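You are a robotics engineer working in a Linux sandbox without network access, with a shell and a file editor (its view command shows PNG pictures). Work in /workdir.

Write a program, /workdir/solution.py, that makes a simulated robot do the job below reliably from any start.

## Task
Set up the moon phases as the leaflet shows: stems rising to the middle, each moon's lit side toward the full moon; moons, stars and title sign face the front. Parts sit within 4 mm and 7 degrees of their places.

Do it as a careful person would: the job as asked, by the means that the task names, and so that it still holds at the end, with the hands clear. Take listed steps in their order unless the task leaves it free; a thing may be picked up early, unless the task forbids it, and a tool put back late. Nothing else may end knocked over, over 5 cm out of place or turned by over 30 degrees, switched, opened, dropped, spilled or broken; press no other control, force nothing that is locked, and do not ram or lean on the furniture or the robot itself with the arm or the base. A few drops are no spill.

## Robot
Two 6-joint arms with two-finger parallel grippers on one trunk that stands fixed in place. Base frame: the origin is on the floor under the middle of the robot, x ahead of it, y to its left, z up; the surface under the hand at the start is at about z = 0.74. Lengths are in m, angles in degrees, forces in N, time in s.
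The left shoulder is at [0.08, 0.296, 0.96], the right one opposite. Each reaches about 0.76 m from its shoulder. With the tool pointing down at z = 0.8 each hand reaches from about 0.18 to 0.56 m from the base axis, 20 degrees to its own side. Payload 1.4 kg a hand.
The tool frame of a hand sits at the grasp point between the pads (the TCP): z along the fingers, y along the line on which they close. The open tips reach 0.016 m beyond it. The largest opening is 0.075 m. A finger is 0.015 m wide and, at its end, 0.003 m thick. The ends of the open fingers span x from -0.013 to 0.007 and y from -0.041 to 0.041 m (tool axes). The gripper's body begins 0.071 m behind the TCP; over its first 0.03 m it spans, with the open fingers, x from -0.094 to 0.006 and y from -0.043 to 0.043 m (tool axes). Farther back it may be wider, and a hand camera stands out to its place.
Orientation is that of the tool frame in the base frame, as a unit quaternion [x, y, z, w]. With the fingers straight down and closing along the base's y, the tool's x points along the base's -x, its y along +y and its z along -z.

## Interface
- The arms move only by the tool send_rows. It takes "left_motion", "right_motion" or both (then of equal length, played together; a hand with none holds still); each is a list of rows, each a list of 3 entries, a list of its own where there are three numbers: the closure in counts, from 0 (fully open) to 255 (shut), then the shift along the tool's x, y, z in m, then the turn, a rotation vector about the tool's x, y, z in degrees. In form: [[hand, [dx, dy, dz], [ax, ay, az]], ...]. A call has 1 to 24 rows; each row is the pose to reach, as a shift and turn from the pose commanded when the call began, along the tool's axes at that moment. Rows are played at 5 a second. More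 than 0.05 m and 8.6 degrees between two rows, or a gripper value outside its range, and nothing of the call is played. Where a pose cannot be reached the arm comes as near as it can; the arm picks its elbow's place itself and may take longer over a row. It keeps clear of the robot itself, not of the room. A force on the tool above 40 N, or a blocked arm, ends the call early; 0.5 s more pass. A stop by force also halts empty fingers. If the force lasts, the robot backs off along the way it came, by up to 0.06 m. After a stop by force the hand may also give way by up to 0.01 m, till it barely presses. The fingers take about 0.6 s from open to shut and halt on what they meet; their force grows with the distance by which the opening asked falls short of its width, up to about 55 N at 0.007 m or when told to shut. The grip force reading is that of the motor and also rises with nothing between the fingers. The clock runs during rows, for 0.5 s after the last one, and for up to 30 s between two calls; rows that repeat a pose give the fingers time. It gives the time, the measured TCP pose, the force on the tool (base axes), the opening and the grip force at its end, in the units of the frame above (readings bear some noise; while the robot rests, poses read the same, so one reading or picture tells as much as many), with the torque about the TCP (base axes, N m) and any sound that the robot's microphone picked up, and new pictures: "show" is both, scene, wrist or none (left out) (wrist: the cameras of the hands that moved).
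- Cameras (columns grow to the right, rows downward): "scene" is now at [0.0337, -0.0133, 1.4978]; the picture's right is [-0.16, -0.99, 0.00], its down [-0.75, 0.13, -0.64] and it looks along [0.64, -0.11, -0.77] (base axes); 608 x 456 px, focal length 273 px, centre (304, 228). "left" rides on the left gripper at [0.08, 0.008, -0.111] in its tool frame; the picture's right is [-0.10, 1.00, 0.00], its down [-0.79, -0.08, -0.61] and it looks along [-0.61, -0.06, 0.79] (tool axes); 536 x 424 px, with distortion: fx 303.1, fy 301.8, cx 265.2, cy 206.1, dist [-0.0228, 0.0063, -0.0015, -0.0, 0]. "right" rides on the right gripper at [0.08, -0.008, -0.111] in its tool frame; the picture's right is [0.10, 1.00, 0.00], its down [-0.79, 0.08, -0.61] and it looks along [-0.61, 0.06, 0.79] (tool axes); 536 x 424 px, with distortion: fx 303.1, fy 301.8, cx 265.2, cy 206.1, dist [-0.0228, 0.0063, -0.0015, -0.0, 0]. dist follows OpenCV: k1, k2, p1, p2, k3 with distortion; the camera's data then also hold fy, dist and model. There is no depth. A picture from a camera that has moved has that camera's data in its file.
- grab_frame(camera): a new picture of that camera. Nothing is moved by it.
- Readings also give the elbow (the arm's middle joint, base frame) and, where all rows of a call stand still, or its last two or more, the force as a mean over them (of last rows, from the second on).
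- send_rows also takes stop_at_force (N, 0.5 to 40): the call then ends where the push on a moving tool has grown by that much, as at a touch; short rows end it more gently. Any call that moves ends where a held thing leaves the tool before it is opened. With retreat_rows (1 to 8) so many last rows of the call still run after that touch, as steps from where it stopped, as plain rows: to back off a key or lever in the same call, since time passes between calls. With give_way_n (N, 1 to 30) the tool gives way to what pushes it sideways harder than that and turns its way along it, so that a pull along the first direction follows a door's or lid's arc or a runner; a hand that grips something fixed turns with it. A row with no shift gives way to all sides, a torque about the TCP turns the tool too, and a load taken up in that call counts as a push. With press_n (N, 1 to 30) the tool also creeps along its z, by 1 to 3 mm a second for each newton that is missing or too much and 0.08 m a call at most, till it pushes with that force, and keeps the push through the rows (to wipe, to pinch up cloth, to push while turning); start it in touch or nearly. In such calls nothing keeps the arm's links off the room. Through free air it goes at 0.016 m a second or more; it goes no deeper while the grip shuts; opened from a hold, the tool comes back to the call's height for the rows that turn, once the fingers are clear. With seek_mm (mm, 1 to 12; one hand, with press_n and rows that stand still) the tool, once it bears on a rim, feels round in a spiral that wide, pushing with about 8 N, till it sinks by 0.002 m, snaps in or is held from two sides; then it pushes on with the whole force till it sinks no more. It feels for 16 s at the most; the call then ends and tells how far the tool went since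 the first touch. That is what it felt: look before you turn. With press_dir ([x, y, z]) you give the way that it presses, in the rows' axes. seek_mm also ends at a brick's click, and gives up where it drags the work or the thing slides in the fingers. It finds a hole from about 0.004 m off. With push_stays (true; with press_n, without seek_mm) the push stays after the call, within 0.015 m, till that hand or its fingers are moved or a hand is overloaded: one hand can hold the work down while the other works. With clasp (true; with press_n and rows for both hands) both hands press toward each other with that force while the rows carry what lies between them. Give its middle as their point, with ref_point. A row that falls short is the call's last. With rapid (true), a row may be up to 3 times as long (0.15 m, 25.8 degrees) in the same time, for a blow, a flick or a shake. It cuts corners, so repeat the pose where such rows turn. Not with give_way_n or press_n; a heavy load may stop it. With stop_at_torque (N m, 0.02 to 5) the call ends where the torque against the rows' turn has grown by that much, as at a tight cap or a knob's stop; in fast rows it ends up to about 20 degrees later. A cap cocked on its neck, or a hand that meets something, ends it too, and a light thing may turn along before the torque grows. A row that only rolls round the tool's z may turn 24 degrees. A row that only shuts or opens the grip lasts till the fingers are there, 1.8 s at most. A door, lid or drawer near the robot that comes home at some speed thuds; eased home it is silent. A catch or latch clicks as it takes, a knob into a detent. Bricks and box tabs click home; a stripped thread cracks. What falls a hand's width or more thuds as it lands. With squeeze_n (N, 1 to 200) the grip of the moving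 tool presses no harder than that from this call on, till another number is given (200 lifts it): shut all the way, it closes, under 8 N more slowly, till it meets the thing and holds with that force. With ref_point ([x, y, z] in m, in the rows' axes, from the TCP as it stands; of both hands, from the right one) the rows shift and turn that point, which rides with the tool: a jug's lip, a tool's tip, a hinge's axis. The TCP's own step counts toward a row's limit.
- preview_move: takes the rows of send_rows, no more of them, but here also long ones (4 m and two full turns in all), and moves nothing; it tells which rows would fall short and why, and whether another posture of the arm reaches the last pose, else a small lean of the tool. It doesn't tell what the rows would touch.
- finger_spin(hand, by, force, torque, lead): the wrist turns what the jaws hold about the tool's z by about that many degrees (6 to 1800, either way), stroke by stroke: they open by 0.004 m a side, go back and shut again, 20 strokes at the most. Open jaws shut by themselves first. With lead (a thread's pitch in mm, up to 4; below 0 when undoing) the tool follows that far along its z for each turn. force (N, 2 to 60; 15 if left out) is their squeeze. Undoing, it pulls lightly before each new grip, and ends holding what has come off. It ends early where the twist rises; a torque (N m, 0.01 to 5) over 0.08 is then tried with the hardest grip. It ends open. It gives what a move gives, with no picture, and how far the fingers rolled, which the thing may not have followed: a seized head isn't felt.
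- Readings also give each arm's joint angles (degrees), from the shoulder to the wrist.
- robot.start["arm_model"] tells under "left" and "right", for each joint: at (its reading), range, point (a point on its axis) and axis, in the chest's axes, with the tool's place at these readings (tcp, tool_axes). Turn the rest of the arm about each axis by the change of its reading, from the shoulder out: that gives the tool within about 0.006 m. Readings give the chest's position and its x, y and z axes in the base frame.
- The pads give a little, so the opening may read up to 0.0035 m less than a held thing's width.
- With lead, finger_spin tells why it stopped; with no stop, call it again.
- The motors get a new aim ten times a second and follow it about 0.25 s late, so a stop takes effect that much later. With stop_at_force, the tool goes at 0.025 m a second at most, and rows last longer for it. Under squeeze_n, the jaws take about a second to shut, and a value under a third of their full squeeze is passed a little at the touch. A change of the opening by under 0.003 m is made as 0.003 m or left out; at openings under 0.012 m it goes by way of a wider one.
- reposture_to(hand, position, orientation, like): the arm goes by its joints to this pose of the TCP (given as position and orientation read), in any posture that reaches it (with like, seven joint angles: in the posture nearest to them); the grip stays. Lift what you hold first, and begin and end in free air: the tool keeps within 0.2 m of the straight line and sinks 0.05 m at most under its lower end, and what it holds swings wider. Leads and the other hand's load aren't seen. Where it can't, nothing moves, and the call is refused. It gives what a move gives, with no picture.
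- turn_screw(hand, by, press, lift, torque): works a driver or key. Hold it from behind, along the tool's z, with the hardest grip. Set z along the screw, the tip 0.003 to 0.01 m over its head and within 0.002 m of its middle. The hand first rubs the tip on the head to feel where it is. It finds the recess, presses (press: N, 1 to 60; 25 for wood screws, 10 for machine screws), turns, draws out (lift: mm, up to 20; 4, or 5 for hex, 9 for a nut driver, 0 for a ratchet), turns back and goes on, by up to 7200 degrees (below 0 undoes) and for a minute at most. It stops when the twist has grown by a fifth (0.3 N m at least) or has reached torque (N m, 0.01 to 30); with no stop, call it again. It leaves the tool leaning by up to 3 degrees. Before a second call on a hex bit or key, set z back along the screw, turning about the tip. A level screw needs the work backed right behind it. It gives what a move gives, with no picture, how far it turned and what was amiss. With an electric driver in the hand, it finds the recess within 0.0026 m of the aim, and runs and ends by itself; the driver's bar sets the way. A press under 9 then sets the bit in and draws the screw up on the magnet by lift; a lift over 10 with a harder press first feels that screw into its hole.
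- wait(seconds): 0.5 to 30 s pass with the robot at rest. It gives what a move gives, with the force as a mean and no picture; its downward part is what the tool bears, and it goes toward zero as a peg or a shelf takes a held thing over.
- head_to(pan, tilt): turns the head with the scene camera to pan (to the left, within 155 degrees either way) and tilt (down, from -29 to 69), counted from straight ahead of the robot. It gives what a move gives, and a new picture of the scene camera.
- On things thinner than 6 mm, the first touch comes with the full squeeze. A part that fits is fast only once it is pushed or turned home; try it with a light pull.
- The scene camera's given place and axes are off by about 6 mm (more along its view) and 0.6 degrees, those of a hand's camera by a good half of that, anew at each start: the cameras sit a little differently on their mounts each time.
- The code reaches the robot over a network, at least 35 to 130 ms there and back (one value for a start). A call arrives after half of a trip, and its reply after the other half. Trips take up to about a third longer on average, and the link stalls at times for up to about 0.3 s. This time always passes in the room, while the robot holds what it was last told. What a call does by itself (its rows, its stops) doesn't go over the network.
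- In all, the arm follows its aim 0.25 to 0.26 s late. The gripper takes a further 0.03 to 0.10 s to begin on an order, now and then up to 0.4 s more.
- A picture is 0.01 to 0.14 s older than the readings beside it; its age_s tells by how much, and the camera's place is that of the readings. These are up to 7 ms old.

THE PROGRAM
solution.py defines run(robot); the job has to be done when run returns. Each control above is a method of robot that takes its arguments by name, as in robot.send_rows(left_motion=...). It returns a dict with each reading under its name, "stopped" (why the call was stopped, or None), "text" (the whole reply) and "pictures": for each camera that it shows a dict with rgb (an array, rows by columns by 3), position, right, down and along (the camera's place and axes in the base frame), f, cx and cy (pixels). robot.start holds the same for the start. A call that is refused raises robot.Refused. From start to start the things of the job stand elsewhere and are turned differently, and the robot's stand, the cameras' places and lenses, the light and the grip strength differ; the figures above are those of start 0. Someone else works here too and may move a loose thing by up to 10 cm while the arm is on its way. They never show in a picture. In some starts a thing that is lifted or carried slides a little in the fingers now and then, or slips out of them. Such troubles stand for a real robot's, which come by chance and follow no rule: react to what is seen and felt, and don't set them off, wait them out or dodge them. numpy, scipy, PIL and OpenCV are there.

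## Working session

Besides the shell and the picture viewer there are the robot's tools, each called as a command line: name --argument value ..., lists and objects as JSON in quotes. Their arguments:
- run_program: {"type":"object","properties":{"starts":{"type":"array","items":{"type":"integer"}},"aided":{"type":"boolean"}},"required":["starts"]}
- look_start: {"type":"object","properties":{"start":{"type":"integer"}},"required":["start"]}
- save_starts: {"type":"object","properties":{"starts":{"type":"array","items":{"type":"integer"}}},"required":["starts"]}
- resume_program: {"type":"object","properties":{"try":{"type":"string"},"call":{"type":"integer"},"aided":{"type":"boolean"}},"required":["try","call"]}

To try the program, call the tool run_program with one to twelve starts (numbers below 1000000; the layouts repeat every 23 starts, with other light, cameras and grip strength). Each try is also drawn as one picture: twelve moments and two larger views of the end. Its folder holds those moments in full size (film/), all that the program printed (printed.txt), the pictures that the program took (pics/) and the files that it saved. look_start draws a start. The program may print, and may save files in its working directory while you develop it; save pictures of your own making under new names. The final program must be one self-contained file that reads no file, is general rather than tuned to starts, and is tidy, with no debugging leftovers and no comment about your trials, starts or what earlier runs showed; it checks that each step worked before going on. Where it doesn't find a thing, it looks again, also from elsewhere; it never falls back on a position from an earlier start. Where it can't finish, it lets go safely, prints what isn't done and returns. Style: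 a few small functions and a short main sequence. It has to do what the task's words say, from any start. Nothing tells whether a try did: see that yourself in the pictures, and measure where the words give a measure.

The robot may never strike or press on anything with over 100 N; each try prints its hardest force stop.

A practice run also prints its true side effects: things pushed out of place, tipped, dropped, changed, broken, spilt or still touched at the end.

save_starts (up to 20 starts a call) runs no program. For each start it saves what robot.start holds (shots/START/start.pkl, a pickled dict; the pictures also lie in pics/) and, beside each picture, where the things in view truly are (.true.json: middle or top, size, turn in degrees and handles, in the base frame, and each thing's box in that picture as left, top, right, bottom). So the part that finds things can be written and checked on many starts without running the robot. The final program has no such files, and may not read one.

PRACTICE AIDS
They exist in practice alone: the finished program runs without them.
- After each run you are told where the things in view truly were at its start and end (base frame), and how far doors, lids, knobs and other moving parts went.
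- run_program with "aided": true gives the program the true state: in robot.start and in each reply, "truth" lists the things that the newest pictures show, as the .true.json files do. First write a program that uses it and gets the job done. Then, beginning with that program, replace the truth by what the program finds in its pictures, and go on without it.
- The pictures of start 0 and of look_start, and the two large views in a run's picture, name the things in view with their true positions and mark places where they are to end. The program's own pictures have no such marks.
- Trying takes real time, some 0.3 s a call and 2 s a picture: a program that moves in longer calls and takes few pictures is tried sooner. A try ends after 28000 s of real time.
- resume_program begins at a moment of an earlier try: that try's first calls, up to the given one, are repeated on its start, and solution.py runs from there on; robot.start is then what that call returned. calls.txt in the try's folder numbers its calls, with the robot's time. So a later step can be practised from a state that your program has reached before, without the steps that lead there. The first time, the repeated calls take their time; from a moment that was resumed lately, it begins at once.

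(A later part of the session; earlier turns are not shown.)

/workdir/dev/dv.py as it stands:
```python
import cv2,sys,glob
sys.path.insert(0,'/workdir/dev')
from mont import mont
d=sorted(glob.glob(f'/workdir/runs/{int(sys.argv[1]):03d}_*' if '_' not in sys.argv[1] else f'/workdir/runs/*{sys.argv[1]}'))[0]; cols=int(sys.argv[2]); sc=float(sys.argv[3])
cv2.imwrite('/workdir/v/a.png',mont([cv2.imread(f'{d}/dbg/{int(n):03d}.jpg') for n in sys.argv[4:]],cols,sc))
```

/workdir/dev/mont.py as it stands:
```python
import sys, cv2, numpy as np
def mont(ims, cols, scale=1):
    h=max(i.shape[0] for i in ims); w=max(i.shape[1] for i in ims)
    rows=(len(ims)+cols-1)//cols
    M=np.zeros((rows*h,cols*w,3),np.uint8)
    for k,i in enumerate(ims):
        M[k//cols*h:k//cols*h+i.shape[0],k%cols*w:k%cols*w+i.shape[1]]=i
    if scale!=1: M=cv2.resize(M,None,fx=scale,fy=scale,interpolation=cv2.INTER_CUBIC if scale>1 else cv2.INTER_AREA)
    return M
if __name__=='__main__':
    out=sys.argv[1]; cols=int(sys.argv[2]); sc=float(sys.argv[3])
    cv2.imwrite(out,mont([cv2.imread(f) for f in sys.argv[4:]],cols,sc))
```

View /workdir/v/a.png

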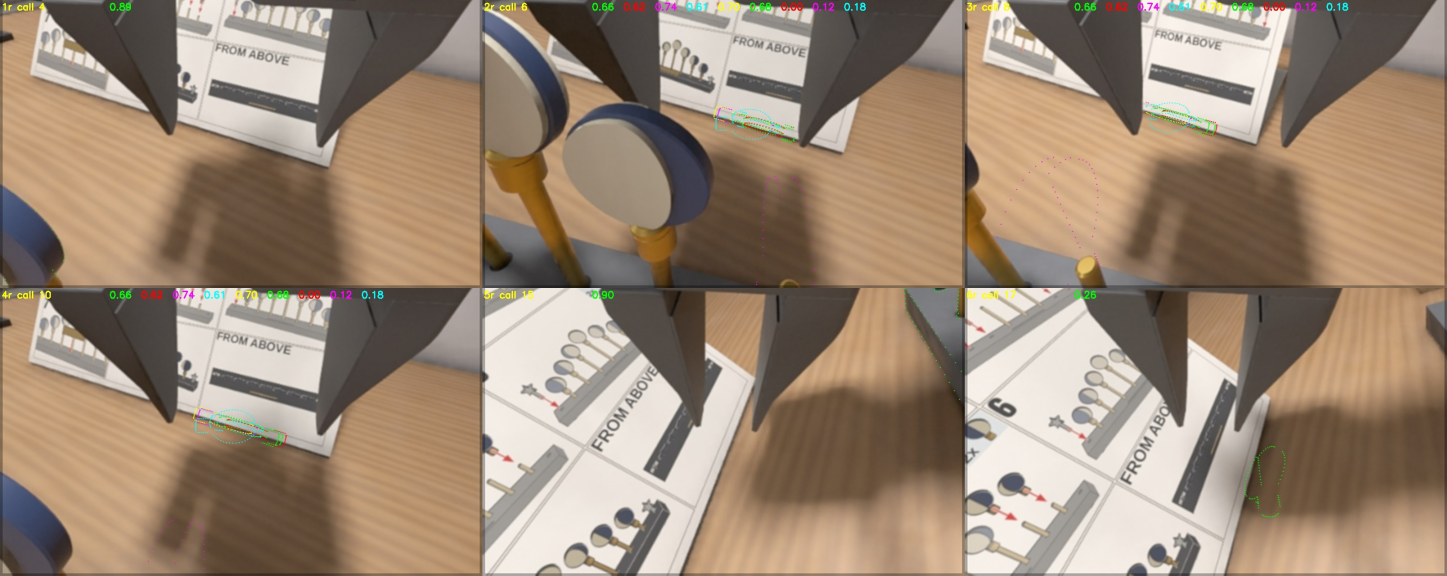

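```bash
cd /workdir && sed -n '414,470p;500,530p' runs/060_start12/dbg/log.txt | sed 's/  */ /g' | cut -c1-130; cat src/g_steps.py
```

```text
PART 739 16 title sign
title sign right 0.004 tilt 0 [-0.02 -0. 0.03] 0 0.8433561839988264
 [237] r slotted block q 0.78 [ 3.5 -0.8 4.2 -0.6 1.6 -0.2]
 [238] r slotted block q 0.79 [ 0.1 0.3 -0.3 -0.2 0.2 -0.1]
 [238] r grasp [ 0.6 3.8 27.3 -0.1 -0.2 -0.1]
 [239] r slotted block q 0.85 [ 0.4 -0.1 -0.6 0. 0.2 -0.3]
 [239] r grasp [-0.8 -1.3 -0.8 0.1 -0.3 0.2]
 [240] r slotted block q 0.87 [-0.4 0.3 0. -0.1 0. 0.1]
 [240] r grasp [ 1. 0.2 0.1 0.3 -0. 0.1]
 opening 0.0033
 [241] r slotted block q 0.88 [-0. -0. -0.6 0.3 0.1 0.3]
 [241] r in hand [ 1. 0.4 -0.7 0.6 0. -0.6]
 place 0
 [242] r stand q 0.44 [-2.1 5.2 0.9 -1.1 1.2 0.8]
 [243] r stand q 0.45 [ 0.2 0.3 -0.1 -0. 0.1 0. ]
 [244] l stand q 0.69 [ 2.1 1.6 6. 0.3 0.7 -1.3]
 merits [(array([ 88., 134., 48., 55.]), np.float64(32.0)), (array([ 83., 141., 58., 86.]), np.float64(15.0))] [-4.75 -0.59 -7.15]
 [244] r hand [0.66 0.87 0.44] 134.0 [-0.1 -0.1 0.2 -0. 0.1 0. ]
 [244] r align [-4.7 -6.3 14.8 -1.4 -1.7 -1.2]
 [245] r stand q 0.43 [-1.1 1.8 -5.5 2.9 0.6 -0.3]
 [246] l stand q 0.67 [-0.3 -0.4 0.1 -0.1 0.2 -0. ]
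 merits [(array([ 77., 124., 51., 67.]), np.float64(22.0))] [ 0. 0. -0.]
 [246] r hand [0.62 0.76 0.44] 124.0 [ 0.4 -0. -2. -0.4 0.5 0.1]
 [246] r align [-1.6 -0.5 -1.7 2.5 -3.2 -0.2]
 [247] r stand q 0.56 [-0.4 0.3 1. 0.1 0. 0.1]
 [248] l stand q 0.67 [-0.1 0. -0. 0.1 0.1 -0.1]
 merits [(array([ 71., 129., 49., 71.]), np.float64(10.0)), (array([ 79., 152., 57., 73.]), np.float64(12.0))] [-13.96 -2.02 -15.8
 [248] r hand [0.55 0.69 0.55] 129.0 [-0.2 -0.1 -0.3 -0. -0.2 0.1]
 [248] r align [-1.5 0.2 3.1 0.5 0.8 -0.4]
 [249] r stand q 0.54 [ 0.2 -0.8 0.3 0. -0.1 -0.1]
 [250] l stand q 0.67 [-0.2 -0. -0.1 0.1 0. -0. ]
 merits [(array([ 74., 124., 64., 78.]), np.float64(27.0)), (array([ 95., 174., 12., 91.]), np.float64(-40.0))] [ -6.59 1.13 -29.7
 [250] r hand [0.6 0.82 0.54] 124.0 [-0.1 -0.1 -0. -0. -0.1 -0.1]
 [250] r align [-0.6 0.8 -0. 0.2 3. -0.2]
 [251] r stand q 0.52 [-0.2 -0.5 -0.5 0.1 0.1 -0. ]
 [252] l stand q 0.69 [-0.3 0.2 0.1 0.1 0.2 -0.1]
 merits [(array([ 60., 121., 59., 78.]), np.float64(9.0)), (array([ 64., 133., 62., 80.]), np.float64(9.0))] [-13.75 -1.04 -9.88]
 [252] r hand [0.49 0.75 0.54] 121.0 [ 0. -0. -0.2 -0.1 0.1 -0.1]
 [252] r align [ 1. -0.6 -0.3 -0.2 -1.1 0.3]
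 [252] r slot [-1.2 2.4 2.1 12.3 0.8 -0.4]
 [252] r slot [ 7.2 4.7 2.6 13.2 1.8 0.1]
 [252] r slot [ 4.8 3.5 2.7 14.1 1.2 0.3]
 [252] r slot [-3.9 1.5 0. 13.7 -1.3 -0.4]
 [252] r slot [ 0.9 2. 2.3 13.8 1.2 0.6]
 [252] r slot [-0.3 1.9 0.7 13.9 -0.1 0.1]
 [253] r stand q 0.53 [ 0.7 0.2 -0.3 0.5 0.1 -0. ]
 [254] l stand q 0.74 [-0.8 -0.1 -0.4 -0. -0. 0.1]
 merits [(array([26., 62., 55., 75.]), np.float64(6.0))] [-0. 0. 0.]
 [254] r hand [0.43 0.73 0.54] 62.0 [-0. -0. 0.1 0. 0. -0. ]
 ends [-50.38 2.79 7.33 49.6 3.17 9.41]
 [255] r stand q 0.54 [-1.2 0.3 -0.8 -0.3 0.1 0.2]
 [256] l stand q 0.77 [-0. 0. -0.7 0.1 -0.3 0.2]
 merits [(array([ 64., 130., 48., 69.]), np.float64(3.0)), (array([ 50., 174., 35., 72.]), np.float64(-50.0))] [ -7.95 1.24 -37.09
 [256] r hand [0.49 0.7 0.56] 130.0 [-0.2 -0.1 0.3 -0.1 0.2 0. ]
 [256] r align [ 1.1 0.5 10.4 0.2 -4.9 0.2]
 [257] r stand q 0.59 [ 0.2 -0.1 1.9 0. -0.3 -0.2]
 [258] l stand q 0.77 [-0. -0.4 -0.3 -0.1 -0.1 0.1]
 [267] r stand q 0.40 [-3.1 -0.2 5.4 -0.6 0.5 1.6]
 [268] l stand q 0.82 [ 2.1 0.8 1.1 -0. -0.4 -0.3]
 merits [(array([ 58., 131., 52., 72.]), np.float64(-1.0)), (array([ 75., 174., 54., 77.]), np.float64(-10.0))] [ -2.54 -0.16 -19.
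 [268] r hand [0.44 0.73 0.47] 131.0 [-0.2 -0.1 0.5 -0.6 0.6 -0.1]
 [268] r align [ 7.2 -2.5 13. -1.3 -3.5 -1.6]
 [269] r stand q 0.54 [ 1.3 0.8 -0.6 -0. 0.2 -0.6]
 [270] l stand q 0.83 [ 0.4 -0.6 1. 0. -0.1 0. ]
 merits [(array([ 64., 121., 62., 79.]), np.float64(16.0)), (array([ 80., 160., 67., 86.]), np.float64(12.0))] [ -3.64 -0.61 -15.8
 [270] r hand [0.53 0.78 0.53] 121.0 [-1.3 -0.8 2.8 -0.2 0.4 -0.9]
 [270] r align [-1.9 2.8 0.2 -0.7 -1.6 1.3]
 [271] r stand q 0.52 [ 0.2 0. -1.8 0.3 -0.8 0.3]
 [272] l stand q 0.81 [ 0.3 -0.5 0.9 -0. 0.1 0.1]
 merits [(array([ 67., 121., 53., 73.]), np.float64(13.0)), (array([ 96., 174., 40., 87.]), np.float64(-8.0))] [ -7.19 -1.54 -27.0
 [272] r hand [0.55 0.73 0.51] 121.0 [-0. -0.1 -0.2 0.3 -0.5 -0. ]
 [272] r align [ 2.1 -0.1 -1.6 0.9 -0.6 -0.5]
 [273] r stand q 0.54 [-0.6 -0.7 0.2 0.3 -0.2 0.2]
 [274] l stand q 0.80 [ 0.2 -0.2 0.2 0. 0. -0. ]
 merits [(array([ 77., 116., 50., 75.]), np.float64(22.0))] [ 0. 0. -0.]
 [274] r hand [0.66 0.67 0.5 ] 116.0 [ 0.4 0.1 -0.7 0.1 -0.2 -0.1]
 [274] r align [ 2.3 -0.7 1. 0.8 -0.8 0.3]
 [275] r stand q 0.54 [ 0.4 0.4 -0.5 0.1 0.1 -0.1]
 [276] l stand q 0.81 [ 0.1 -0.1 0.4 0. -0. -0. ]
 merits [(array([ 45., 118., 50., 71.]), np.float64(-9.0)), (array([ 75., 163., 47., 78.]), np.float64(-11.0))] [ -9.4 -1.07 -20.3
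 [276] r hand [0.38 0.71 0.56] 118.0 [ 0.3 0.1 -0.2 0.1 -0.1 -0.2]
SETBACK (unseen in align)
 [277] r stand q 0.53 [-0.2 -0.2 -0.2 -0.3 0.1 0.4]
 [278] l stand q 0.81 [ 0. -0.1 -0.1 -0. -0.1 0.1]
 merits [(array([ 67., 123., 49., 71.]), np.float64(9.0)), (array([ 81., 170., 50., 64.]), np.float64(3.0))] [ 7.35 -0.78 -22.02]
 [278] r hand [0.55 0.68 0.53] 123.0 [-0. -0. -0.1 -0.1 0. 0. ]
 [278] r align [ 3.4 1.5 9.6 -1. -1.5 -0.3]
 [279] r stand q 0.54 [ 0.2 0.6 0. -0. -0.1 -0.1]


# ---------------------------------------------------------------- taking and setting parts

def disturbed(part):
    """Poses that a part in its seat may have after a knock: turned, or tipped together with its stem."""
    poses = [part.pose @ turn("z", yaw) for yaw in range(-80, 90, 20) if part.period and not part.lean]
    if part.stem and part.on is part.stem.on:
        foot = part.on.pose @ upright(*put(part.place, [0, 0, -0.03]), yaw_of(part.local))
        poses += [foot @ turn("z", a) @ turn("x", 4) @ turn("z", -a) @ shift(z=0.03) for a in range(0, 360, 60)]
    return poses


def measure_standing(arm, part, views, loosely=False):
    """Refines the pose of a part that stands on a board, unless it is hidden; loosely, if it may not sit right."""
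    board = part.on
    model = arm.view_of(part, part.pose, max(0.0, board.size[2] - part.local[2, 3] + 0.002))
    if sum(len(model(view.eye(part.pose))) for view in views) >= 14:
        play = np.array(part.play) * ([1.5, 1.5, 6, 1.5, 1.5, 1] if loosely else 1)
        seen, quality = fit(views, model, part.pose, play, (7, 5, 3, 2, 2)[not loosely:])
        if len(views) > 1 and loosely and quality < 0.8:
            seen, quality = max([(seen, quality)] + [fit(views, model, T, play, (5, 3, 2, 2)) for T in disturbed(part)],
                                key=lambda found: found[1] + 0.06 * (found[0] is seen))
        if quality < 0.4:
            raise Missing(part)
        part.local = inv(board.pose) @ seen


def look_at(arm, thing):
    view = arm.locate(thing.on or thing)
    if thing.on:
        measure_standing(arm, thing, [view])


def by_brass(shot, tone):
    """The picture with only those edges counting that lie next to brass or its glare."""
    return shot.changed(likely=cv2.dilate(colour_maps(shot, tone)[..., 1] + (shot.rgb[..., 1] > 228) * shot.free, np.ones((3, 3))))


def fit_held(arm, own, side, low):
    """The poses of a hand and of its load that fit this hand's picture and the other's, and the tallies of the fit."""
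    part, stand, pads = arm.held, arm.kit.stand, arm.pose @ shift(z=0.006)
    to_part, to_stand, model = inv(pads) @ part.pose, inv(pads) @ stand.pose, arm.view_of(part, pads, low)
    terms = [(side, model, lambda x: pads @ nudge(x[:6]) @ nudge(x[6:])),
             (own, model, lambda x: pads @ nudge(x[6:])),
             (arm.past_hands(own.changed(likely=np.ones_like(own.likely))), arm.kit.model(stand),
              lambda x: pads @ inv(nudge(x[:6])) @ to_stand)]
    x, tally = adjust(terms, [0.006, 0.006, 0.006, 1.5, 1.5, 1.5, 0.0015, 0.0007, 0.0015, 1, 2, 1], np.zeros(12))
    return pads @ nudge(x[:6]) @ shift(z=-0.006), shift(z=0.006) @ nudge(x[6:]) @ to_part, tally


def likeliest_slip(arm, views):
    """The pose in the hand that fits the pictures best, of all that a part gets by sliding and turning between the pads."""
    part, pads = arm.held, shift(z=0.006)
    slips = lattice(span(-0.012, 0.012, 0.0015), span(-0.033, 0.015, 0.0015), span(-45, 45, 2.5))
    along, model = part.local[:3, 2], arm.view_of(part, arm.pose)
    across = np.cross([0, 1, 0], along)
    moves = [pads @ turn("y", angle) @ shift(*a * across + b * along - pads[:3, 3]) for a, b, angle in slips]
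    total = sum(votes(shot.past(arm.kit.but(part, part.stem)), model(shot.eye(arm.pose)), arm.pose @ moves) for shot in views)
    return moves[(total - abs(slips) @ [200, 150, 0.2]).argmax()] @ part.local


def measure_held(arm, views, low=0.0, carried=False):
    """Refines the poses of a hand and of its load by the pictures of both hands; tells whether the other one sees the load."""
    part = arm.held
    pair = [by_brass(shot, board_tone(shot, arm.kit.stand)) for shot in views] if isinstance(part, Stem) else views
    fits = [fit_held(arm, *pair, low)]
    if carried or share(fits[0][2][0]) < 0.6 and not low:
        part.local = likeliest_slip(arm, pair)
        fits.append(fit_held(arm, *pair, low))
    print("      merits", [(f[2][:2].ravel().round(), (f[2][:2] @ [1, -0.55]).sum().round()) for f in fits], between(fits[0][1], fits[-1][1])[:3] * 1000)
    true_pose, part.local, tally = fits[np.argmax([(f[2][:2] @ [1, -0.55]).sum() - 8 * k for k, f in enumerate(fits)])]
    arm.log(f"hand {share(tally).round(2)} {tally[0, 1]}", between(arm.pose, true_pose))
    arm.learn(true_pose)
    views[0].camera = arm.pose @ arm.mount
    return tally[0, 0] > 0.45 * tally[0, 1] - 3


def both_views(arm):
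    return [each.locate(arm.kit.stand) for each in (arm, arm.other)]


def look_from(arm, spot, heading, tilt, distance=0.28, shunned=None):
    """Brings the hand's camera to see a spot from near a heading and tilt, and not along the shunned heading."""
    cloud, options = near(arm.obstacles(), shift(*spot), 0.6), []
    for yaw, lean in itertools.product(range(-80, 81, 10), range(-10, 51, 10)):
        R = hand(heading + yaw, lean)
        for extra, aside in itertools.product((0, 0.04, 0.08, 0.12), (-0.3, 0, 0.3)):
            T = shift(*spot - put(R @ arm.mount, (distance + extra) * np.array([aside, -0.22, 0.975]))) @ R
            sight = np.degrees(np.arctan2(*(spot - (T @ arm.mount)[:3, 3])[1::-1]))
            along = 0 if shunned is None else max(0, 1 - abs(wrap(sight - shunned, 180)) / 25)
            options.append((-(wrap(sight - heading) / 60) ** 2 / 2 - abs(lean - tilt) / 200 - 2 * extra - abs(aside) / 2 - along, T))
    easy, best = arm.ease(np.array([T for _, T in options])), []
    for score, T in sorted([(s + min(e / 12, 1), T) for (s, T), e in zip(options, easy) if e > 4], key=lambda o: -o[0]):
        if len(best) < 6 or score > best[-1][0]:
            score -= 4 * max(0, 1 - arm.room(T, OPEN, cloud) / 0.03) + blindness(arm, T, spot, cloud)
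            best = sorted(best + [(score, T)], key=lambda b: -b[0])[:6]
    arm.travel(*[T for _, T in best], gap=OPEN)


def bearing(arm, spot):
    return np.degrees(np.arctan2(spot[1] - 0.3 * arm.side, spot[0] - 0.06))


def watch(arm, spot, aside=0):
    """Brings this hand's camera to see a spot at about a right angle to the other hand's view."""
    sight = spot - (arm.other.pose @ arm.other.mount)[:3, 3]
    across = np.degrees(np.arctan2(sight[1], sight[0])) + 90
    own = bearing(arm, spot)
    look_from(arm, spot, own + 0.8 * wrap(across - own, 180) + aside, 25, 0.22, yaw_of(arm.kit.stand.pose))


def standoff(arm, T, gap, least=0.04):
    """The nearest pose behind T that has room for the errors of a long move."""
    cloud = arm.kit.cloud()
    poses = [T @ shift(z=-back) for back in span(least, 0.1, 0.01)]
    poses = [P for P in poses if arm.ease(P) > 0] or poses[:1]
    return max(poses, key=lambda P: min(clearance(P, gap, cloud), 0.018))


def shut_on(arm, part, width, gap):
    arm.fingers(0)
    print("   opening", arm.opening)
    if not max(width - 0.0065, 0.001) < arm.opening < width + 0.004:
        arm.fingers(gap)
        raise Missing(part)
    arm.rest_here()


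def grasp(arm, part, grip, width):
    """Brings the fingers round a standing part by sight, shuts them and checks that it is between them."""
    cloud, part.tried = arm.kit.cloud(part, part.stem), [(arm, grip)]
    gap = width + SPARE * (2 if clearance(part.pose @ grip, width + 2 * SPARE, cloud) > 0.003 else 1.25)
    arm.other.park()
    arm.travel(standoff(arm, part.pose @ grip, gap), gap=gap)
    look_at(arm, part)
    arm.glide(part.pose @ grip @ shift(z=-0.04), part.pose @ grip @ shift(z=-0.025))
    for _ in range(4):
        arm.rest_here()
        look_at(arm, part)
        miss = between(arm.pose, part.pose @ grip)
        arm.log("grasp", miss)
        if abs(miss[1]) < 0.001 and norm(miss[:3]) < 0.003:
            break
        if norm(miss[:3]) < 0.01:
            arm.settle(part.pose @ grip, [0, 0, 0], 0.001)
        else:
            arm.glide(part.pose @ grip)
    if norm(between(arm.pose, part.pose @ grip)[:3]) > 0.008:
        raise Setback(f"the {arm.name} hand does not get to the {part.name}")
    shut_on(arm, part, width, gap)
    look_at(arm, part)
    offset = between(arm.pose, part.pose @ grip)
    arm.log("in hand", offset)
    part.on, part.local = arm, nudge(offset * [1, 0, 1, 0, 1, 0]) @ inv(grip)


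def release(arm, part, width, watched=False):
    """Lets go of a part that sits in the stand, draws back and looks how it stands."""
    stand = arm.kit.stand
    local = inv(stand.pose) @ part.pose
    part.on, part.local = stand, upright(*part.place[:3, 3], yaw_of(local))
    if part.lean:
        arm.relax()
    arm.fingers(width + SPARE)
    arm.glide(arm.pose @ shift(z=-0.025), standoff(arm, arm.pose, arm.gap))
    measure_standing(arm, part, both_views(arm) if watched else [arm.locate(stand)], loosely=True)
    arm.log("stands", between(part.place, part.local))


def right_up(arm, part):
    """A moon that is heavier on its lit side sags that way, so it is levered a little to its dark side."""
    if part.stem:
        seat, weight = upright(*put(arm.kit.stand.pose @ part.place, [0, 0, -0.004]), yaw_of(part.pose)), min(1 + part.terminator, 1)
        for out, lean in weight * np.array([(0.0035, 6), (0.001, 3)]):
            ways = [seat @ way @ inv(part.local) for way in (shift(-out) @ turn("y", -lean), shift(-out - lean / 2500))]
            arm.glide(max(ways, key=lambda T: min(arm.ease(T), 3)), step=0.002)


def entrance(kit, part, yaw):
    """The pose of a part that is about to enter its hole, or to slip over its stem."""
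    T = kit.stand.pose @ part.place @ upright(0, 0, part.depth, yaw) @ turn("x", part.lean)
    if part.stem:
        T[:3, 3] = put(part.stem.pose, [0, 0, part.stem.length])
    return T


def align(arm, part, yaw, offset):
    """Brings the held part to a pose given from its entrance, by the sight of both hands; tells whether they see it."""
    for attempt in range(5):
        views = both_views(arm)
        if not measure_held(arm, views, carried=attempt == 0):
            print("SETBACK (unseen in align)")
            return False
        if part.stem:
            measure_standing(arm, part.stem, views)
        goal = entrance(arm.kit, part, yaw) @ offset
        miss = between(goal, part.pose)
        arm.log("align", miss)
        if attempt and norm(miss[:2]) < 0.0009 and abs(miss[2]) < 0.0025 and norm(miss[3:]) < np.radians(1.5):
            break
        arm.settle(goal @ inv(part.local), part.local[:3, 3])
    return True


def sink(arm, part, mouth):
    """Lowers the held part in small steps, pushing only lightly; tells whether it went in."""
    lead = 0.0
    while True:
        sunk = mouth[2, 3] - part.pose[2, 3]
        arm.log(f"sink {lead:.4f}", between(mouth, part.pose))
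        if sunk > part.depth - 0.002 or lead > (0.012 if sunk > 0.002 else 0.0065):
            return sunk > 0.6 * part.depth
        step = 0.004 if sunk > 0.002 else 0.0025
        drift = (mouth - part.pose)[:2, 3]
        if norm(drift) > 0.006:
            return False
        arm.play([shift(*drift * k / 4, -step * k / 2) @ arm.aim for k in (1, 2)])
        lead += step - (mouth[2, 3] - part.pose[2, 3] - sunk)


def plug_in(arm, part, yaw, attempt):
    """One try at getting a pin into its hole or a socket over its stem."""
    aside = shift(*0.001 * np.array([(0, 0), (0, 0), (0, 0), (1, 0), (-1, 0), (0, 1), (0, -1)][attempt]))
    if not (align(arm, part, yaw, aside @ shift(z=0.003)) and sink(arm, part, entrance(arm.kit, part, yaw) @ aside)):
        return False
    seen = measure_held(arm, both_views(arm), 0 if part.stem else part.depth + 0.002)
    miss = between(entrance(arm.kit, part, yaw), part.pose)
    arm.log("seated", miss)
    return seen and norm(miss[:2]) < 0.0045 and miss[2] < -0.5 * part.depth


def slot_in(arm, sign, yaw, attempt):
    """One try at the slot: the end farther from the grip dips in first, then strokes along the slot work the rest in."""
    far = 1 if inv(sign.local)[0, 3] < 0 else -1

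    def at(x, y, z, pitch):
        return turn("x", -sign.lean) @ shift(far * x / 1000, y / 1000, z / 1000) @ turn("y", far * pitch) @ turn("x", sign.lean)
    if not align(arm, sign, yaw, at(-1, 1.2, 5, 1)):
        return False
    mouth, to_tool = entrance(arm.kit, sign, yaw), inv(sign.local)
    for stroke in ((-1, 1.2, -3, 1), (16, 0, -3, 1), (10, -6, -5, 0), (-14, -4, -6, 0), (14, -4, -7, 0), (0, -4, -13, 0)):
        arm.glide(mouth @ at(*stroke) @ to_tool, step=0.003)
        arm.log("slot", between(mouth @ turn("x", -sign.lean), sign.pose))
    seen = measure_held(arm, both_views(arm), 0.005)
    ends = put(inv(arm.kit.stand.pose @ sign.place) @ sign.pose, [(-0.05, 0, 0), (0.05, 0, 0)])
    print("   ends", ends.ravel() * 1000)
    return seen and abs(ends[:, 1]).max() < 0.003 and ends[:, 2].max() < sign.depth - 0.002


def insert(arm, part, yaw):
    mouth = entrance(arm.kit, part, yaw)
    arm.travel(mouth @ shift(z=0.02) @ inv(part.local))
    arm.locate(arm.kit.stand)
    for attempt in range(7):
        if attempt % 2 == 0:
            watch(arm.other, put(mouth, [0, 0, 0.005]), (0, -35, 35, 0)[attempt // 2])
        if (slot_in if part.lean else plug_in)(arm, part, yaw, attempt):
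            return
        arm.draw_up(mouth[2, 3] + 0.012 - part.pose[2, 3])
    raise Setback(f"the {part.name} does not go in")


def pick(arms, part):
    arm, grip, width, yaw = plan_transfer(arms, part)
    print(part.name, arm.name, width, "tilt", round(lean_of(grip @ turn("y", 180))), grip[:3, 3], yaw, arms[0].merit)
    part.local = part.local @ turn("z", yaw)
    grasp(arm, part, grip, width)
    arm.glide(shift(z=0.035) @ arm.pose, step=0.006)


def place(arm, part):
    kit, width = arm.kit, arm.opening
    yaw = place_options(arm, part, inv(part.local), width, near(kit.cloud(part, part.stem), kit.stand.pose @ part.place))[1]
    print("   place", yaw)
    insert(arm, part, yaw)
    right_up(arm, part)
    release(arm, part, width, watched=True)


def off_front(part):
    return wrap(yaw_of(part.place) - yaw_of(part.local), part.period) if part.period else 0


def off_place(part):
    return norm(put(part.local - part.place, [0, 0, part.middle])[:2])


def straight(part):
    return abs(off_front(part)) < 3.5 and (part.stem is None or off_place(part) < 0.0033)


def turn_held(arm, part, swing, end):
    """Turns a gripped part in its seat by about the swing, till its yaw is the end."""
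    stand = arm.kit.stand
    seat = put(stand.pose @ part.place, [0, 0, -0.003])
    for _ in range(3):
        now = yaw_of(part.pose)
        swing += wrap(end - now - swing, part.period)
        arm.log(f"swing {swing:.1f}", between(stand.pose @ part.place, part.pose))
        if abs(swing) < 1:
            return
        arm.glide(*[upright(*seat, now + a) @ inv(part.local) for a in span(0, swing, 8)[1:]])
        arm.lag[[0, 4, 5]] = (joints(arm.side, arm.read) - joints(arm.side, arm.aim))[[0, 4, 5]]
        arm.locate(stand)
        swing = 0


def twist(arms, part):
    """Turns a part in its seat, in as many strokes as it takes, till it faces the front and stands upright."""
    for _ in range(6):
        if straight(part):
            return
        angle = off_front(part)
        arm, grip, width, swing = plan_twist(arms, part, angle)
        print(" twist", part.name, arm.name, width, "tilt", round(lean_of(grip @ turn("y", 180))), grip[:3, 3], angle, swing, arms[0].merit)
        end = yaw_of(part.pose) + swing
        grasp(arm, part, grip, width)
        try:
            turn_held(arm, part, swing, end)
            right_up(arm, part)
        finally:
            release(arm, part, width)
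    raise Setback(f"the {part.name} does not turn to the front")


def slide(arm, grip, route):
    """Slides the stand along a route with part of its weight taken up, leading it by as much as it trails."""
    stand, lead = arm.kit.stand, np.zeros(3)

    def short_of(T):
        return np.r_[(T - stand.pose)[:2, 3], wrap(yaw_of(T) - yaw_of(stand.pose))]
    grasp(arm, stand, grip, stand.size[1])
    try:
        for T in route[:-1:2] + route[-1:] * 4:
            if T is route[-1] and (abs(short_of(T)) < [0.005, 0.005, 2]).all():
                break
            x, y, yaw = np.clip(lead + 0.5 * short_of(T), [-0.045, -0.045, -10], [0.045, 0.045, 10])
            arm.glide(shift(x, y, 0.031) @ T @ turn("z", yaw) @ inv(stand.local))
            print("   slide", short_of(T) * [1000, 1000, 1], lead * [1000, 1000, 1])
            lead = np.clip(lead + 0.6 * short_of(T), [-0.035, -0.035, -8], [0.035, 0.035, 8])
            if (abs(short_of(T)) > [0.04, 0.04, 15]).any():
                raise Setback("the stand does not follow")
    finally:
        stand.on, stand.local = None, level(stand.pose)
        arm.relax()
        arm.fingers(OPEN)
        arm.glide(arm.pose @ shift(z=-0.05))
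```

```bash
cd /workdir && python dev/dv.py 060_start12 2 0.7 251 252 253 254; grep -n "slot \[\| ends \|SETBACK\|PART\|stands\|title sign " runs/060_start12/dbg/log.txt | sed -n '/title sign/,$p' | sed 's/  */ /g' | grep -v "slot \[" | cut -c1-120 | head -50
```

```text
414:PART 739 16 title sign
415:title sign right 0.004 tilt 0 [-0.02 -0. 0.03] 0 0.8433561839988264
463: ends [-50.38 2.79 7.33 49.6 3.17 9.41]
499: ends [-43.61 5.18 9.32 56.29 3.74 13.63]
524:SETBACK (unseen in align)
555: ends [-44.81 1.53 2.23 55.17 0.07 2. ]
591: ends [-51.46 -8.72 -5.77 48.52 -8.19 -7.71]
596:SETBACK (unseen in align)
611:SETBACK (unseen in align)
612:SETBACK the title sign does not go in
613:PART 967 16 title sign
620:SETBACK (unseen in align)
630:SETBACK (unseen in align)
635:SETBACK (unseen in align)
640:SETBACK (unseen in align)
645:SETBACK (unseen in align)
650:SETBACK (unseen in align)
655:SETBACK (unseen in align)
656:SETBACK the title sign does not go in
657:PART 1024 16 title sign
664:SETBACK (unseen in align)
669:SETBACK (unseen in align)
674:SETBACK (unseen in align)
699:SETBACK (unseen in align)
704:SETBACK (unseen in align)
709:SETBACK (unseen in align)
714:SETBACK (unseen in align)
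715:SETBACK the title sign does not go in
716:PART 1095 16 title sign
738:SETBACK (unseen in align)
743:SETBACK (unseen in align)
748:SETBACK (unseen in align)
753:SETBACK (unseen in align)
758:SETBACK (unseen in align)
763:SETBACK (unseen in align)
768:SETBACK (unseen in align)
769:SETBACK the title sign does not go in
771:PART 1166 16 title sign
776: found title sign 0.745987839708503 [235.97 17.76 740.39] 86.58040202064899 spot [250. 40. 752.]
779:retrieve title sign left True [-42.43 -13.79 14. ] [ 0.17 -0. -0.98]
814: ends [-58.1 -0.09 9.55 41.89 0.39 8.42]
835: ends [-49.21 0.7 4.65 50.79 0.39 4.7 ]
838: [397] r stands [ 1. 0.1 -0.5 -0.4 0.2 -0.2]
861: [401] l final title sign [ 0.8 0.1 -1.3 -1.4 0.1 -0. ]
869:PART 1285 7 full moon
887: [409] r stands [ 0.1 0.1 -0.9 0.2 0.2 -0. ]
888:PART 1308 10 half moon
905:SETBACK the half moon is not where it was
906:PART 1361 10 half moon
929:SETBACK the half moon is not where it was
```

View /workdir/v/a.png

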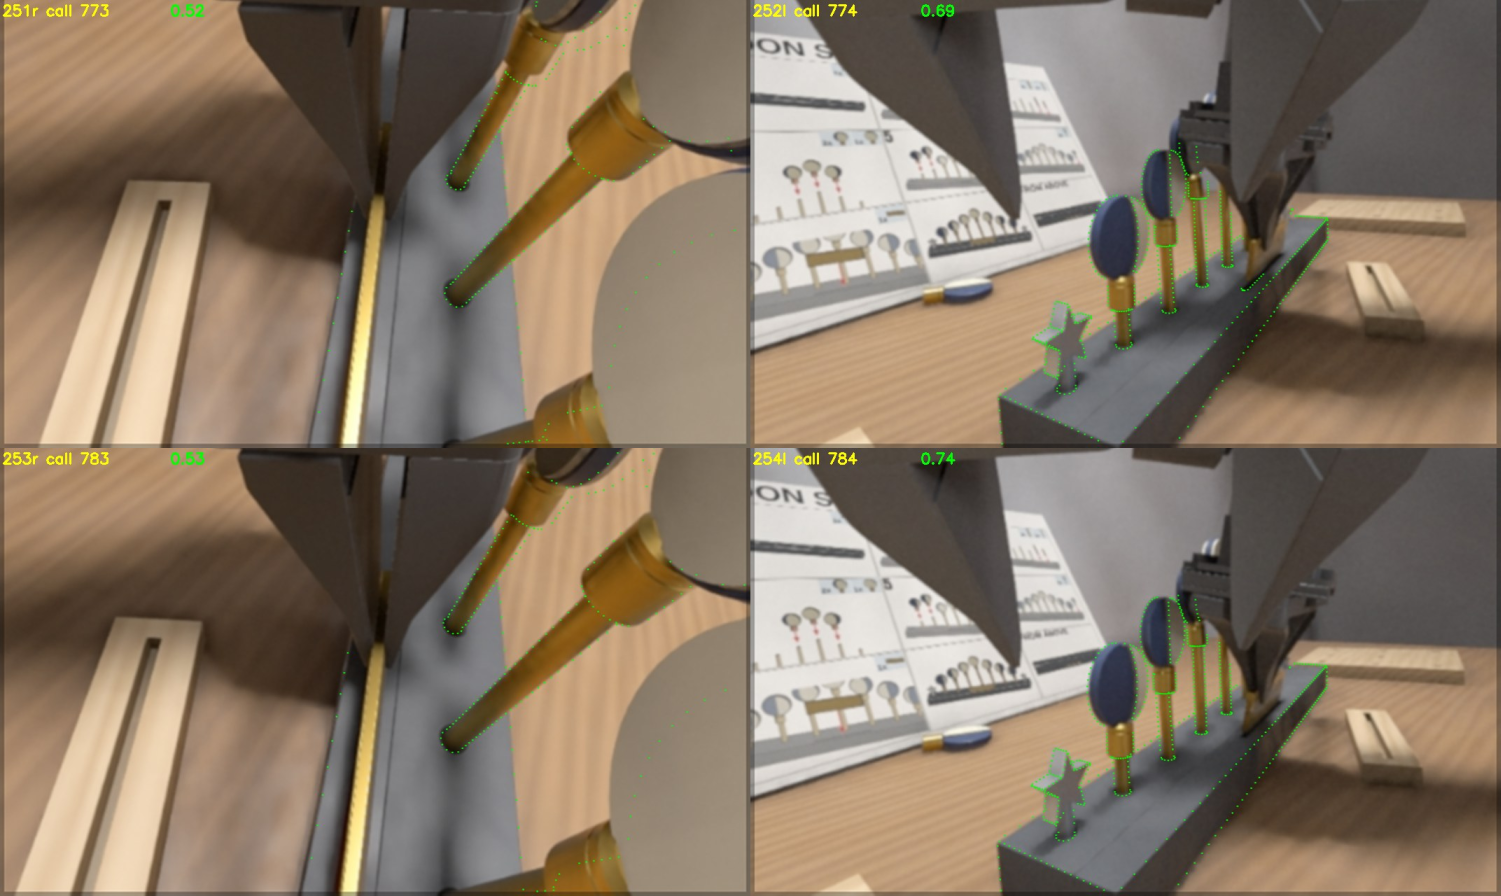

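```bash
cd /workdir && for f in runs/0[4-6]*/dbg/log.txt; do n=$(grep -c " ends " $f); [ $n -gt 0 ] && echo "$(echo $f | cut -d/ -f2) ends=$n unseen=$(sed -n '/PART.*title sign/,$p' $f | grep -c 'unseen in align') $(grep '^title sign ' $f | head -1 | cut -c11-60 | sed 's/  */ /g') $(grep ' ends ' $f | head -1 | sed 's/  */ /g')"; done
```

```text
048_start18 ends=3 unseen=0  right 0.004 tilt 0 [-0.02 -0. 0.03] 0 0.888135  ends [-49.16 1.79 7.42 50.84 2.25 7.3 ]
048_start26 ends=1 unseen=0  right 0.004 tilt 10 [ 0.02 -0. 0.03] 0 0.77166  ends [-50.15 0.96 2.99 49.85 0.65 2.98]
056_start19 ends=1 unseen=0   ends [-49.72 1.25 2.23 50.27 0.71 3.13]
057_start19 ends=1 unseen=0   ends [-48.42 1. 2.16 51.56 0.75 4.19]
059_start12 ends=4 unseen=0  right 0.004 tilt 0 [-0.02 -0. 0.03] 0 0.809356  ends [-40.16 7.94 15.84 59.63 7.35 22.22]
059_start21 ends=1 unseen=0  right 0.004 tilt 0 [-0.02 -0. 0.03] 0 0.887529  ends [-49.72 1.02 2.77 50.28 0.75 3.67]
059_start22 ends=1 unseen=1  right 0.004 tilt 0 [-0.02 -0. 0.03] 0 0.877260  ends [-50.78 1.57 4.02 49.22 0.51 4.14]
059_start3 ends=1 unseen=0  right 0.004 tilt 10 [ 0.02 -0. 0.03] 0 0.72414  ends [-49.56 0.76 3.48 50.44 0.6 3.47]
060_start12 ends=6 unseen=24  right 0.004 tilt 0 [-0.02 -0. 0.03] 0 0.843356  ends [-50.38 2.79 7.33 49.6 3.17 9.41]
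```

```bash
cd /workdir && cat src/e_arm.py
```

```text
# ---------------------------------------------------------------- one arm

class Arm:
    """An arm whose readings are corrected by what its camera sees.

    error holds six joint offsets and a shift that lead from the read pose to the true one.
    lag is how far the joints trail their aim.
    """

    def __init__(self, robot, kit, name):
        self.robot, self.kit, self.name, self.side = robot, kit, name, 1 if name == "left" else -1
        self.note(robot.start)
        self.aim, self.gap, self.lag, self.error = self.read, OPEN, np.zeros(6), np.zeros(9)
        self.usual, self.wood, self.last_fix = np.zeros(9), None, np.zeros(3)
        self.doubt = np.diag(np.r_[1, 1.5, 1.5, 2, 2, 2.5, 0.012, 0.012, 0.004] ** 2)
        self.mount = inv(self.read) @ Shot(robot.start["pictures"][name]).camera

    def note(self, reply):
        self.read = pose(Rotation.from_quat(reply[self.name + "_orientation"]), reply[self.name + "_position"])
        self.opening = reply[self.name + "_finger_gap"]

    def corrected(self, error):
        return shift(*error[6:]) @ tool_pose(self.side, joints(self.side, self.read) + error[:6])

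    @property
    def pose(self):
        return self.corrected(self.error)

    @property
    def held(self):
        return next((part for part in self.kit.parts if part.on is self), None)

    @property
    def rest(self):
        return np.array([22 * self.side, -15, 95, 80, 0, 0])

    @property
    def parked(self):
        return abs(joints(self.side, self.pose) - self.rest).max() < 6

    def ease(self, T):
        """Degrees to the nearest joint limit; the stretched elbow counts as a wide limit."""
        q = joints(self.side, shift(*-self.usual[6:]) @ T) - self.usual[:6]
        return np.minimum(np.minimum(q - JOINT_LOW, JOINT_HIGH - q).min(-1), (q[..., 2] - 24) / 2.5)

    def obstacles(self):
        hull = np.vstack(finger_corners(self.other.opening) + [BODY_POINTS])
        return np.vstack([self.kit.cloud(self.held), put(self.other.pose, hull)])

    def clearance(self, T, gap, cloud, load=None):
        """Clearance of the hand at T, of its wrist and of its forearm."""
        balls = np.vstack(link_balls(self.side, T)[1:3])
        gaps = cdist(cloud[cloud[:, 2] > balls[:, 2].min() - 0.09], balls[:, :3]) - balls[:, 3]
        return min(clearance(T, gap, cloud, load), gaps.min(initial=1) + 0.004)

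    def room(self, T, gap, cloud, load=None):
        """Clearance at T, also from the other arm, even if that draws back."""
        others = [(self.other.side, self.other.pose @ shift(z=-back)) for back in (0, 0.05)]
        return min(self.clearance(T, gap, cloud, load), min(arm_gap((self.side, T), other) for other in others) - 0.015)

    def learn(self, true_pose):
        """Kalman step that makes the corrected pose agree with the one that the camera gave."""
        self.doubt += np.diag(np.r_[[0.2] * 6, [0.002] * 3] ** 2)
        for _ in range(2):
            now = self.pose
            J = np.stack([between(now, self.corrected(self.error + step)) for step in np.eye(9) * 1e-4], 1) / 1e-4
            gain = self.doubt @ J.T @ inv(J @ self.doubt @ J.T + np.eye(6) * 1e-10)
            self.error = self.error + gain @ between(now, true_pose)
        self.doubt -= gain @ J @ self.doubt

    def joints_for(self, T):
        return joints(self.side, shift(*-self.error[6:]) @ T) - self.error[:6] - self.lag

    def rows(self, aims):
        """The aims as rows; their turns go on steadily past a half turn."""
        rows, last = [], np.zeros(3)
        for step in (between(self.aim, T) for T in aims):
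            angle = np.degrees(step[3:])
            last = min(angle, angle * (1 - 360 / (norm(angle) + 1e-9)), key=lambda way: norm(way - last))
            rows.append([int(round(255 * (1 - self.gap / OPEN))), step[:3].tolist(), last.tolist()])
        return {self.name + "_motion": rows}

    def can_play(self, aims):
        return "fall short" not in self.robot.preview_move(**self.rows(aims[::-(1 + len(aims) // 24)][::-1]))["text"]

    def play(self, aims, gap=None):
        """Sends a list of aims as rows. A stop or a pose out of reach is a setback."""
        self.gap = self.gap if gap is None else min(gap, OPEN)
        for first in range(0, len(aims), 20):
            try:
                reply = self.robot.send_rows(**self.rows(aims[first:first + 20]))
            except self.robot.Refused as refusal:
                raise Setback(f"{self.name} arm: {refusal}") from None
            self.note(reply)
            self.aim = aims[first:first + 20][-1]
            trouble = reply["stopped"] or "out of reach" in reply["text"] and "a pose is out of reach"
            if self.held and (self.opening < 0.0015 or "left the tool" in reply["text"]):
                trouble = f"the {self.held.name} has slipped out"
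                self.held.lose()
            if trouble:
                self.aim, self.lag = self.read, np.zeros(6)
                raise Setback(f"{self.name} arm: {trouble}")

    def ramp(self, q, step=0.035, twist=7):
        """Aims on the joints' straight way to each of the joint vectors q in turn."""
        aims, last = [], joints(self.side, self.aim)
        for goal in q:
            probes = [tool_pose(self.side, last + (goal - last) * k / 8) for k in range(9)]
            moves = np.array([between(a, b) for a, b in zip(probes, probes[1:])])
            count = 1 + int(8 * max(norm(moves[:, :3], axis=1).max() / step,
                                    np.degrees(norm(moves[:, 3:], axis=1).max()) / twist))
            aims += [tool_pose(self.side, last + (goal - last) * (k + 1) / count) for k in range(count)]
            last = goal
        return aims

    def glide(self, *path, step=0.012, gap=None):
        """Short moves through the given poses."""
        aims = self.ramp([self.joints_for(T) for T in path], step, 5)
        self.play(aims + aims[-1:], gap)

    def sidle(self, goal):
        """A short move that ends with the unloaded joints turning the same way each time, so that their play is alike."""
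        q = self.joints_for(goal)
        aims = self.ramp([q + SIDLE, q], 0.012, 5)
        self.play(aims + aims[-1:])

    def rest_here(self):
        """Takes the present lag as given, so that the next move starts from where the hand truly is."""
        self.lag = joints(self.side, self.read) - joints(self.side, self.aim)

    def relax(self):
        """Aims at where the hand is, so that it pushes no more."""
        self.lag = np.zeros(6)
        self.play(self.ramp([joints(self.side, self.read)], 0.008, 3))

    def settle(self, goal, tip, tolerance=0.0006):
        """Comes down onto a pose with every joint moving the same way each time, till the tip is there."""
        for trust in (1, 0.6, 0.5, 0.4, 0.4, 0.4):
            q, lag = self.joints_for(goal), self.lag
            rise = self.joints_for(shift(z=0.008) @ goal) - q
            back = rise + np.r_[0.6, 0.5 * np.sign(rise[1:4]), 0.9, 0.9]
            self.play(self.ramp([q + back * share for share in (1, 1, 0.65, 0.35, 0.15, 0.05, 0, 0)]))
            if norm((self.aim - self.read)[:3, 3]) > 0.025:
                raise Setback(f"something is in the {self.name} hand's way")
            self.rest_here()
            miss = put(self.pose, tip) - put(goal, tip)
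            if norm(miss[:2]) < tolerance and abs(miss[2]) < 0.002:
                return
            self.lag = lag + trust * (self.lag - lag)

    def fingers(self, gap):
        self.play([self.aim] * 3, gap)

    def draw_up(self, height):
        """Lifts a held part straight out of its seat, easing it round so that it does not jam."""
        start, lead = self.pose, 0.0
        while self.pose[2, 3] < start[2, 3] + height:
            if lead > 0.035:
                raise Setback(f"the {self.held.name} is stuck")
            was, rock = self.pose[2, 3], 0.002 * (lead > 0.018)
            drift = (start - self.pose)[:2, 3] / 2
            self.play([shift(*drift * k / 4 + rock * np.array(way), 0.0015 * k) @ self.aim
                       for k, way in enumerate(((1, 1), (-1, 1), (-1, -1), (0, 0)), 1)])
            lead += 0.006 - (self.pose[2, 3] - was)
        self.rest_here()

    def retreat(self):
        """Stops pushing and draws back: upward with a load, else along the opened fingers."""
        with suppress(Setback):
            self.relax()
            if self.held:
                self.draw_up(0.025)
            elif not self.parked:
                self.fingers(max(self.gap, self.opening + SPARE))
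                self.glide(self.pose @ shift(z=-0.035))

    def way_room(self, way, gap, cloud, load):
        """How much more room than needed there is on a way through joint vectors; less is needed near its ends."""
        legs = [a + (b - a) * k for a, b in zip(way, way[1:]) for k in span(0, 1, 3 / (abs(b - a).max() + 3))]
        poses = [tool_pose(self.side, q) for q in legs]
        needed = [min(0.03, 0.004 + 0.25 * min(norm((T - end)[:3, 3]) for end in (poses[0], poses[-1]))) for T in poses]
        return min(self.room(T, gap, cloud, load) - need for T, need in zip(poses, needed))

    def way_to(self, goal, gap):
        """Aims for a longer way, with the shoulder raised as far as it takes to keep clear of everything."""
        self.lag, held = np.zeros(6), self.held
        cloud, load = self.obstacles(), held and put(held.local, held.points[::3])
        start, end = joints(self.side, self.pose), joints(self.side, goal)
        lifts, rise = sorted(itertools.product((0, 8, 16, 28, 42), repeat=2), key=sum), np.array([0, -1, 0, 0.7, 0, 0])
        best, detours = (-1, None), np.random.default_rng(0).normal(0, 9, (2 * len(lifts), 2, 6))
        for (up, down), (out, back) in zip(lifts * 3, [(0, 0)] * len(lifts) + list(detours)):
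            way = [start, *np.clip([start + out + up * rise, end + back + down * rise], WAY_LOW, JOINT_HIGH - 4), end]
            room = self.way_room(way, max(self.opening, gap or 0), cloud, load)
            if room > best[0]:
                aims = self.ramp([np.clip(self.joints_for(tool_pose(self.side, q)), JOINT_LOW, JOINT_HIGH) for q in way[1:]])
                if self.can_play(aims):
                    best = room, aims + aims[-1:]
                    chosen = way
            if best[0] >= -0.008 * np.any(out):
                break
        if -1 < best[0] < -0.002: print("   tight way", self.name, round(best[0], 3), self.why(chosen, max(self.opening, gap or 0), cloud, load))
        return best[1]

    def travel(self, *goals, gap=None):
        """Goes to the first of the goals to which there is a way."""
        for goal in goals:
            aims = self.way_to(goal, gap)
            if aims:
                return self.play(aims, gap)
        raise Blocked(f"the {self.name} arm finds no way")

    def park(self):
        """Raises the hand out of the head camera's view and out of the other arm's way."""
        if not self.parked:
            self.travel(tool_pose(self.side, self.rest))

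    def look(self):
        """A new picture, placed by the corrected pose. A stretched arm is given time to come to rest."""
        if joints(self.side, self.read)[2] < 32:
            self.note(self.robot.wait(seconds=1.5))
        reply = self.robot.grab_frame(camera=self.name)
        shot = Shot(reply["pictures"][self.name])
        shot.camera = self.pose @ self.mount
        return shot

    def view_of(self, part, frame, low=0.0):
        """Edge model, about a frame that rides with the part, of what hands and neighbours leave in view of it."""
        to_part, to_frame = inv(frame) @ part.pose, inv(frame)
        solids = [(to_frame @ p.pose, faces) for p in self.kit.parts if p.known for faces in p.cores]
        for arm in (self, self.other):
            sides = [arm.pose @ np.diag([1, sign, 1, 1]) @ shift(y=arm.opening / 2) for sign in (1, -1)]
            solids += [(to_frame @ T, faces) for T in sides for faces in FINGER_FACES] + [(to_frame @ arm.pose, BODY_FACES[0])]
        return lambda eye: unhidden(moved(to_part, part.edges(put(inv(to_part), eye), low)), eye, solids)

    def find_fingers(self):
        """Corrects the camera's mount by the outline of the open fingers; tells whether it found them."""
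        ends = [(ends + [0, self.opening / 2, 0]) * [1, sign, 1] for ends in FINGER_OUTLINE for sign in (1, -1)]
        outline = np.vstack([line(*pair, min(0.003, norm(pair[1] - pair[0]) / 4)) for pair in ends])
        seen, quality = search(self.look(), lambda eye: outline, self.pose, [0.005] * 3 + [0.35] * 3, 20,
                               zooms=span(0.91, 1.09, 0.03))
        if quality > 0.75:
            self.mount = inv(seen) @ self.pose @ self.mount
        return quality > 0.75

    def past_hands(self, shot):
        """A picture without what the hands and their loads cover."""
        for arm in (self, self.other):
            load = [put(arm.held.local, solid) for solid in arm.held.solids] if arm.held else []
            shot = shot.without(arm.pose, finger_corners(arm.opening) + BODY[:1] + load)
        return shot

    def locate(self, board, wide=False):
        """Takes a picture, fits a board in it and corrects the arm's pose, and the picture's, by it."""
        shot, model = self.look(), self.kit.model(board)
        middle = shift(*put(inv(board.pose), self.pose[:3, 3]))

        def about_hand(eye):
            return moved(inv(middle), model(put(middle, eye)))
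        way_since = norm(middle[:3, 3] - self.last_fix)
        guess, spread = board.pose @ middle, np.array([0.01, 0.01, 0.01, 2, 2, 3]) * min(0.25 + way_since / 0.15, 1)
        seen, quality = search(self.past_hands(shot), about_hand, guess, spread, 70 if wide else 30, span(-4, 4, 2), (0.95, 1, 1.05))
        self.quality = quality
        if quality < 0.36:
            raise Setback(f"the {board.name} is not where it was")
        self.learn(guess @ inv(seen) @ self.pose)
        shot.camera, self.last_fix = self.pose @ self.mount, put(inv(board.pose), self.pose[:3, 3])
        return shot
```

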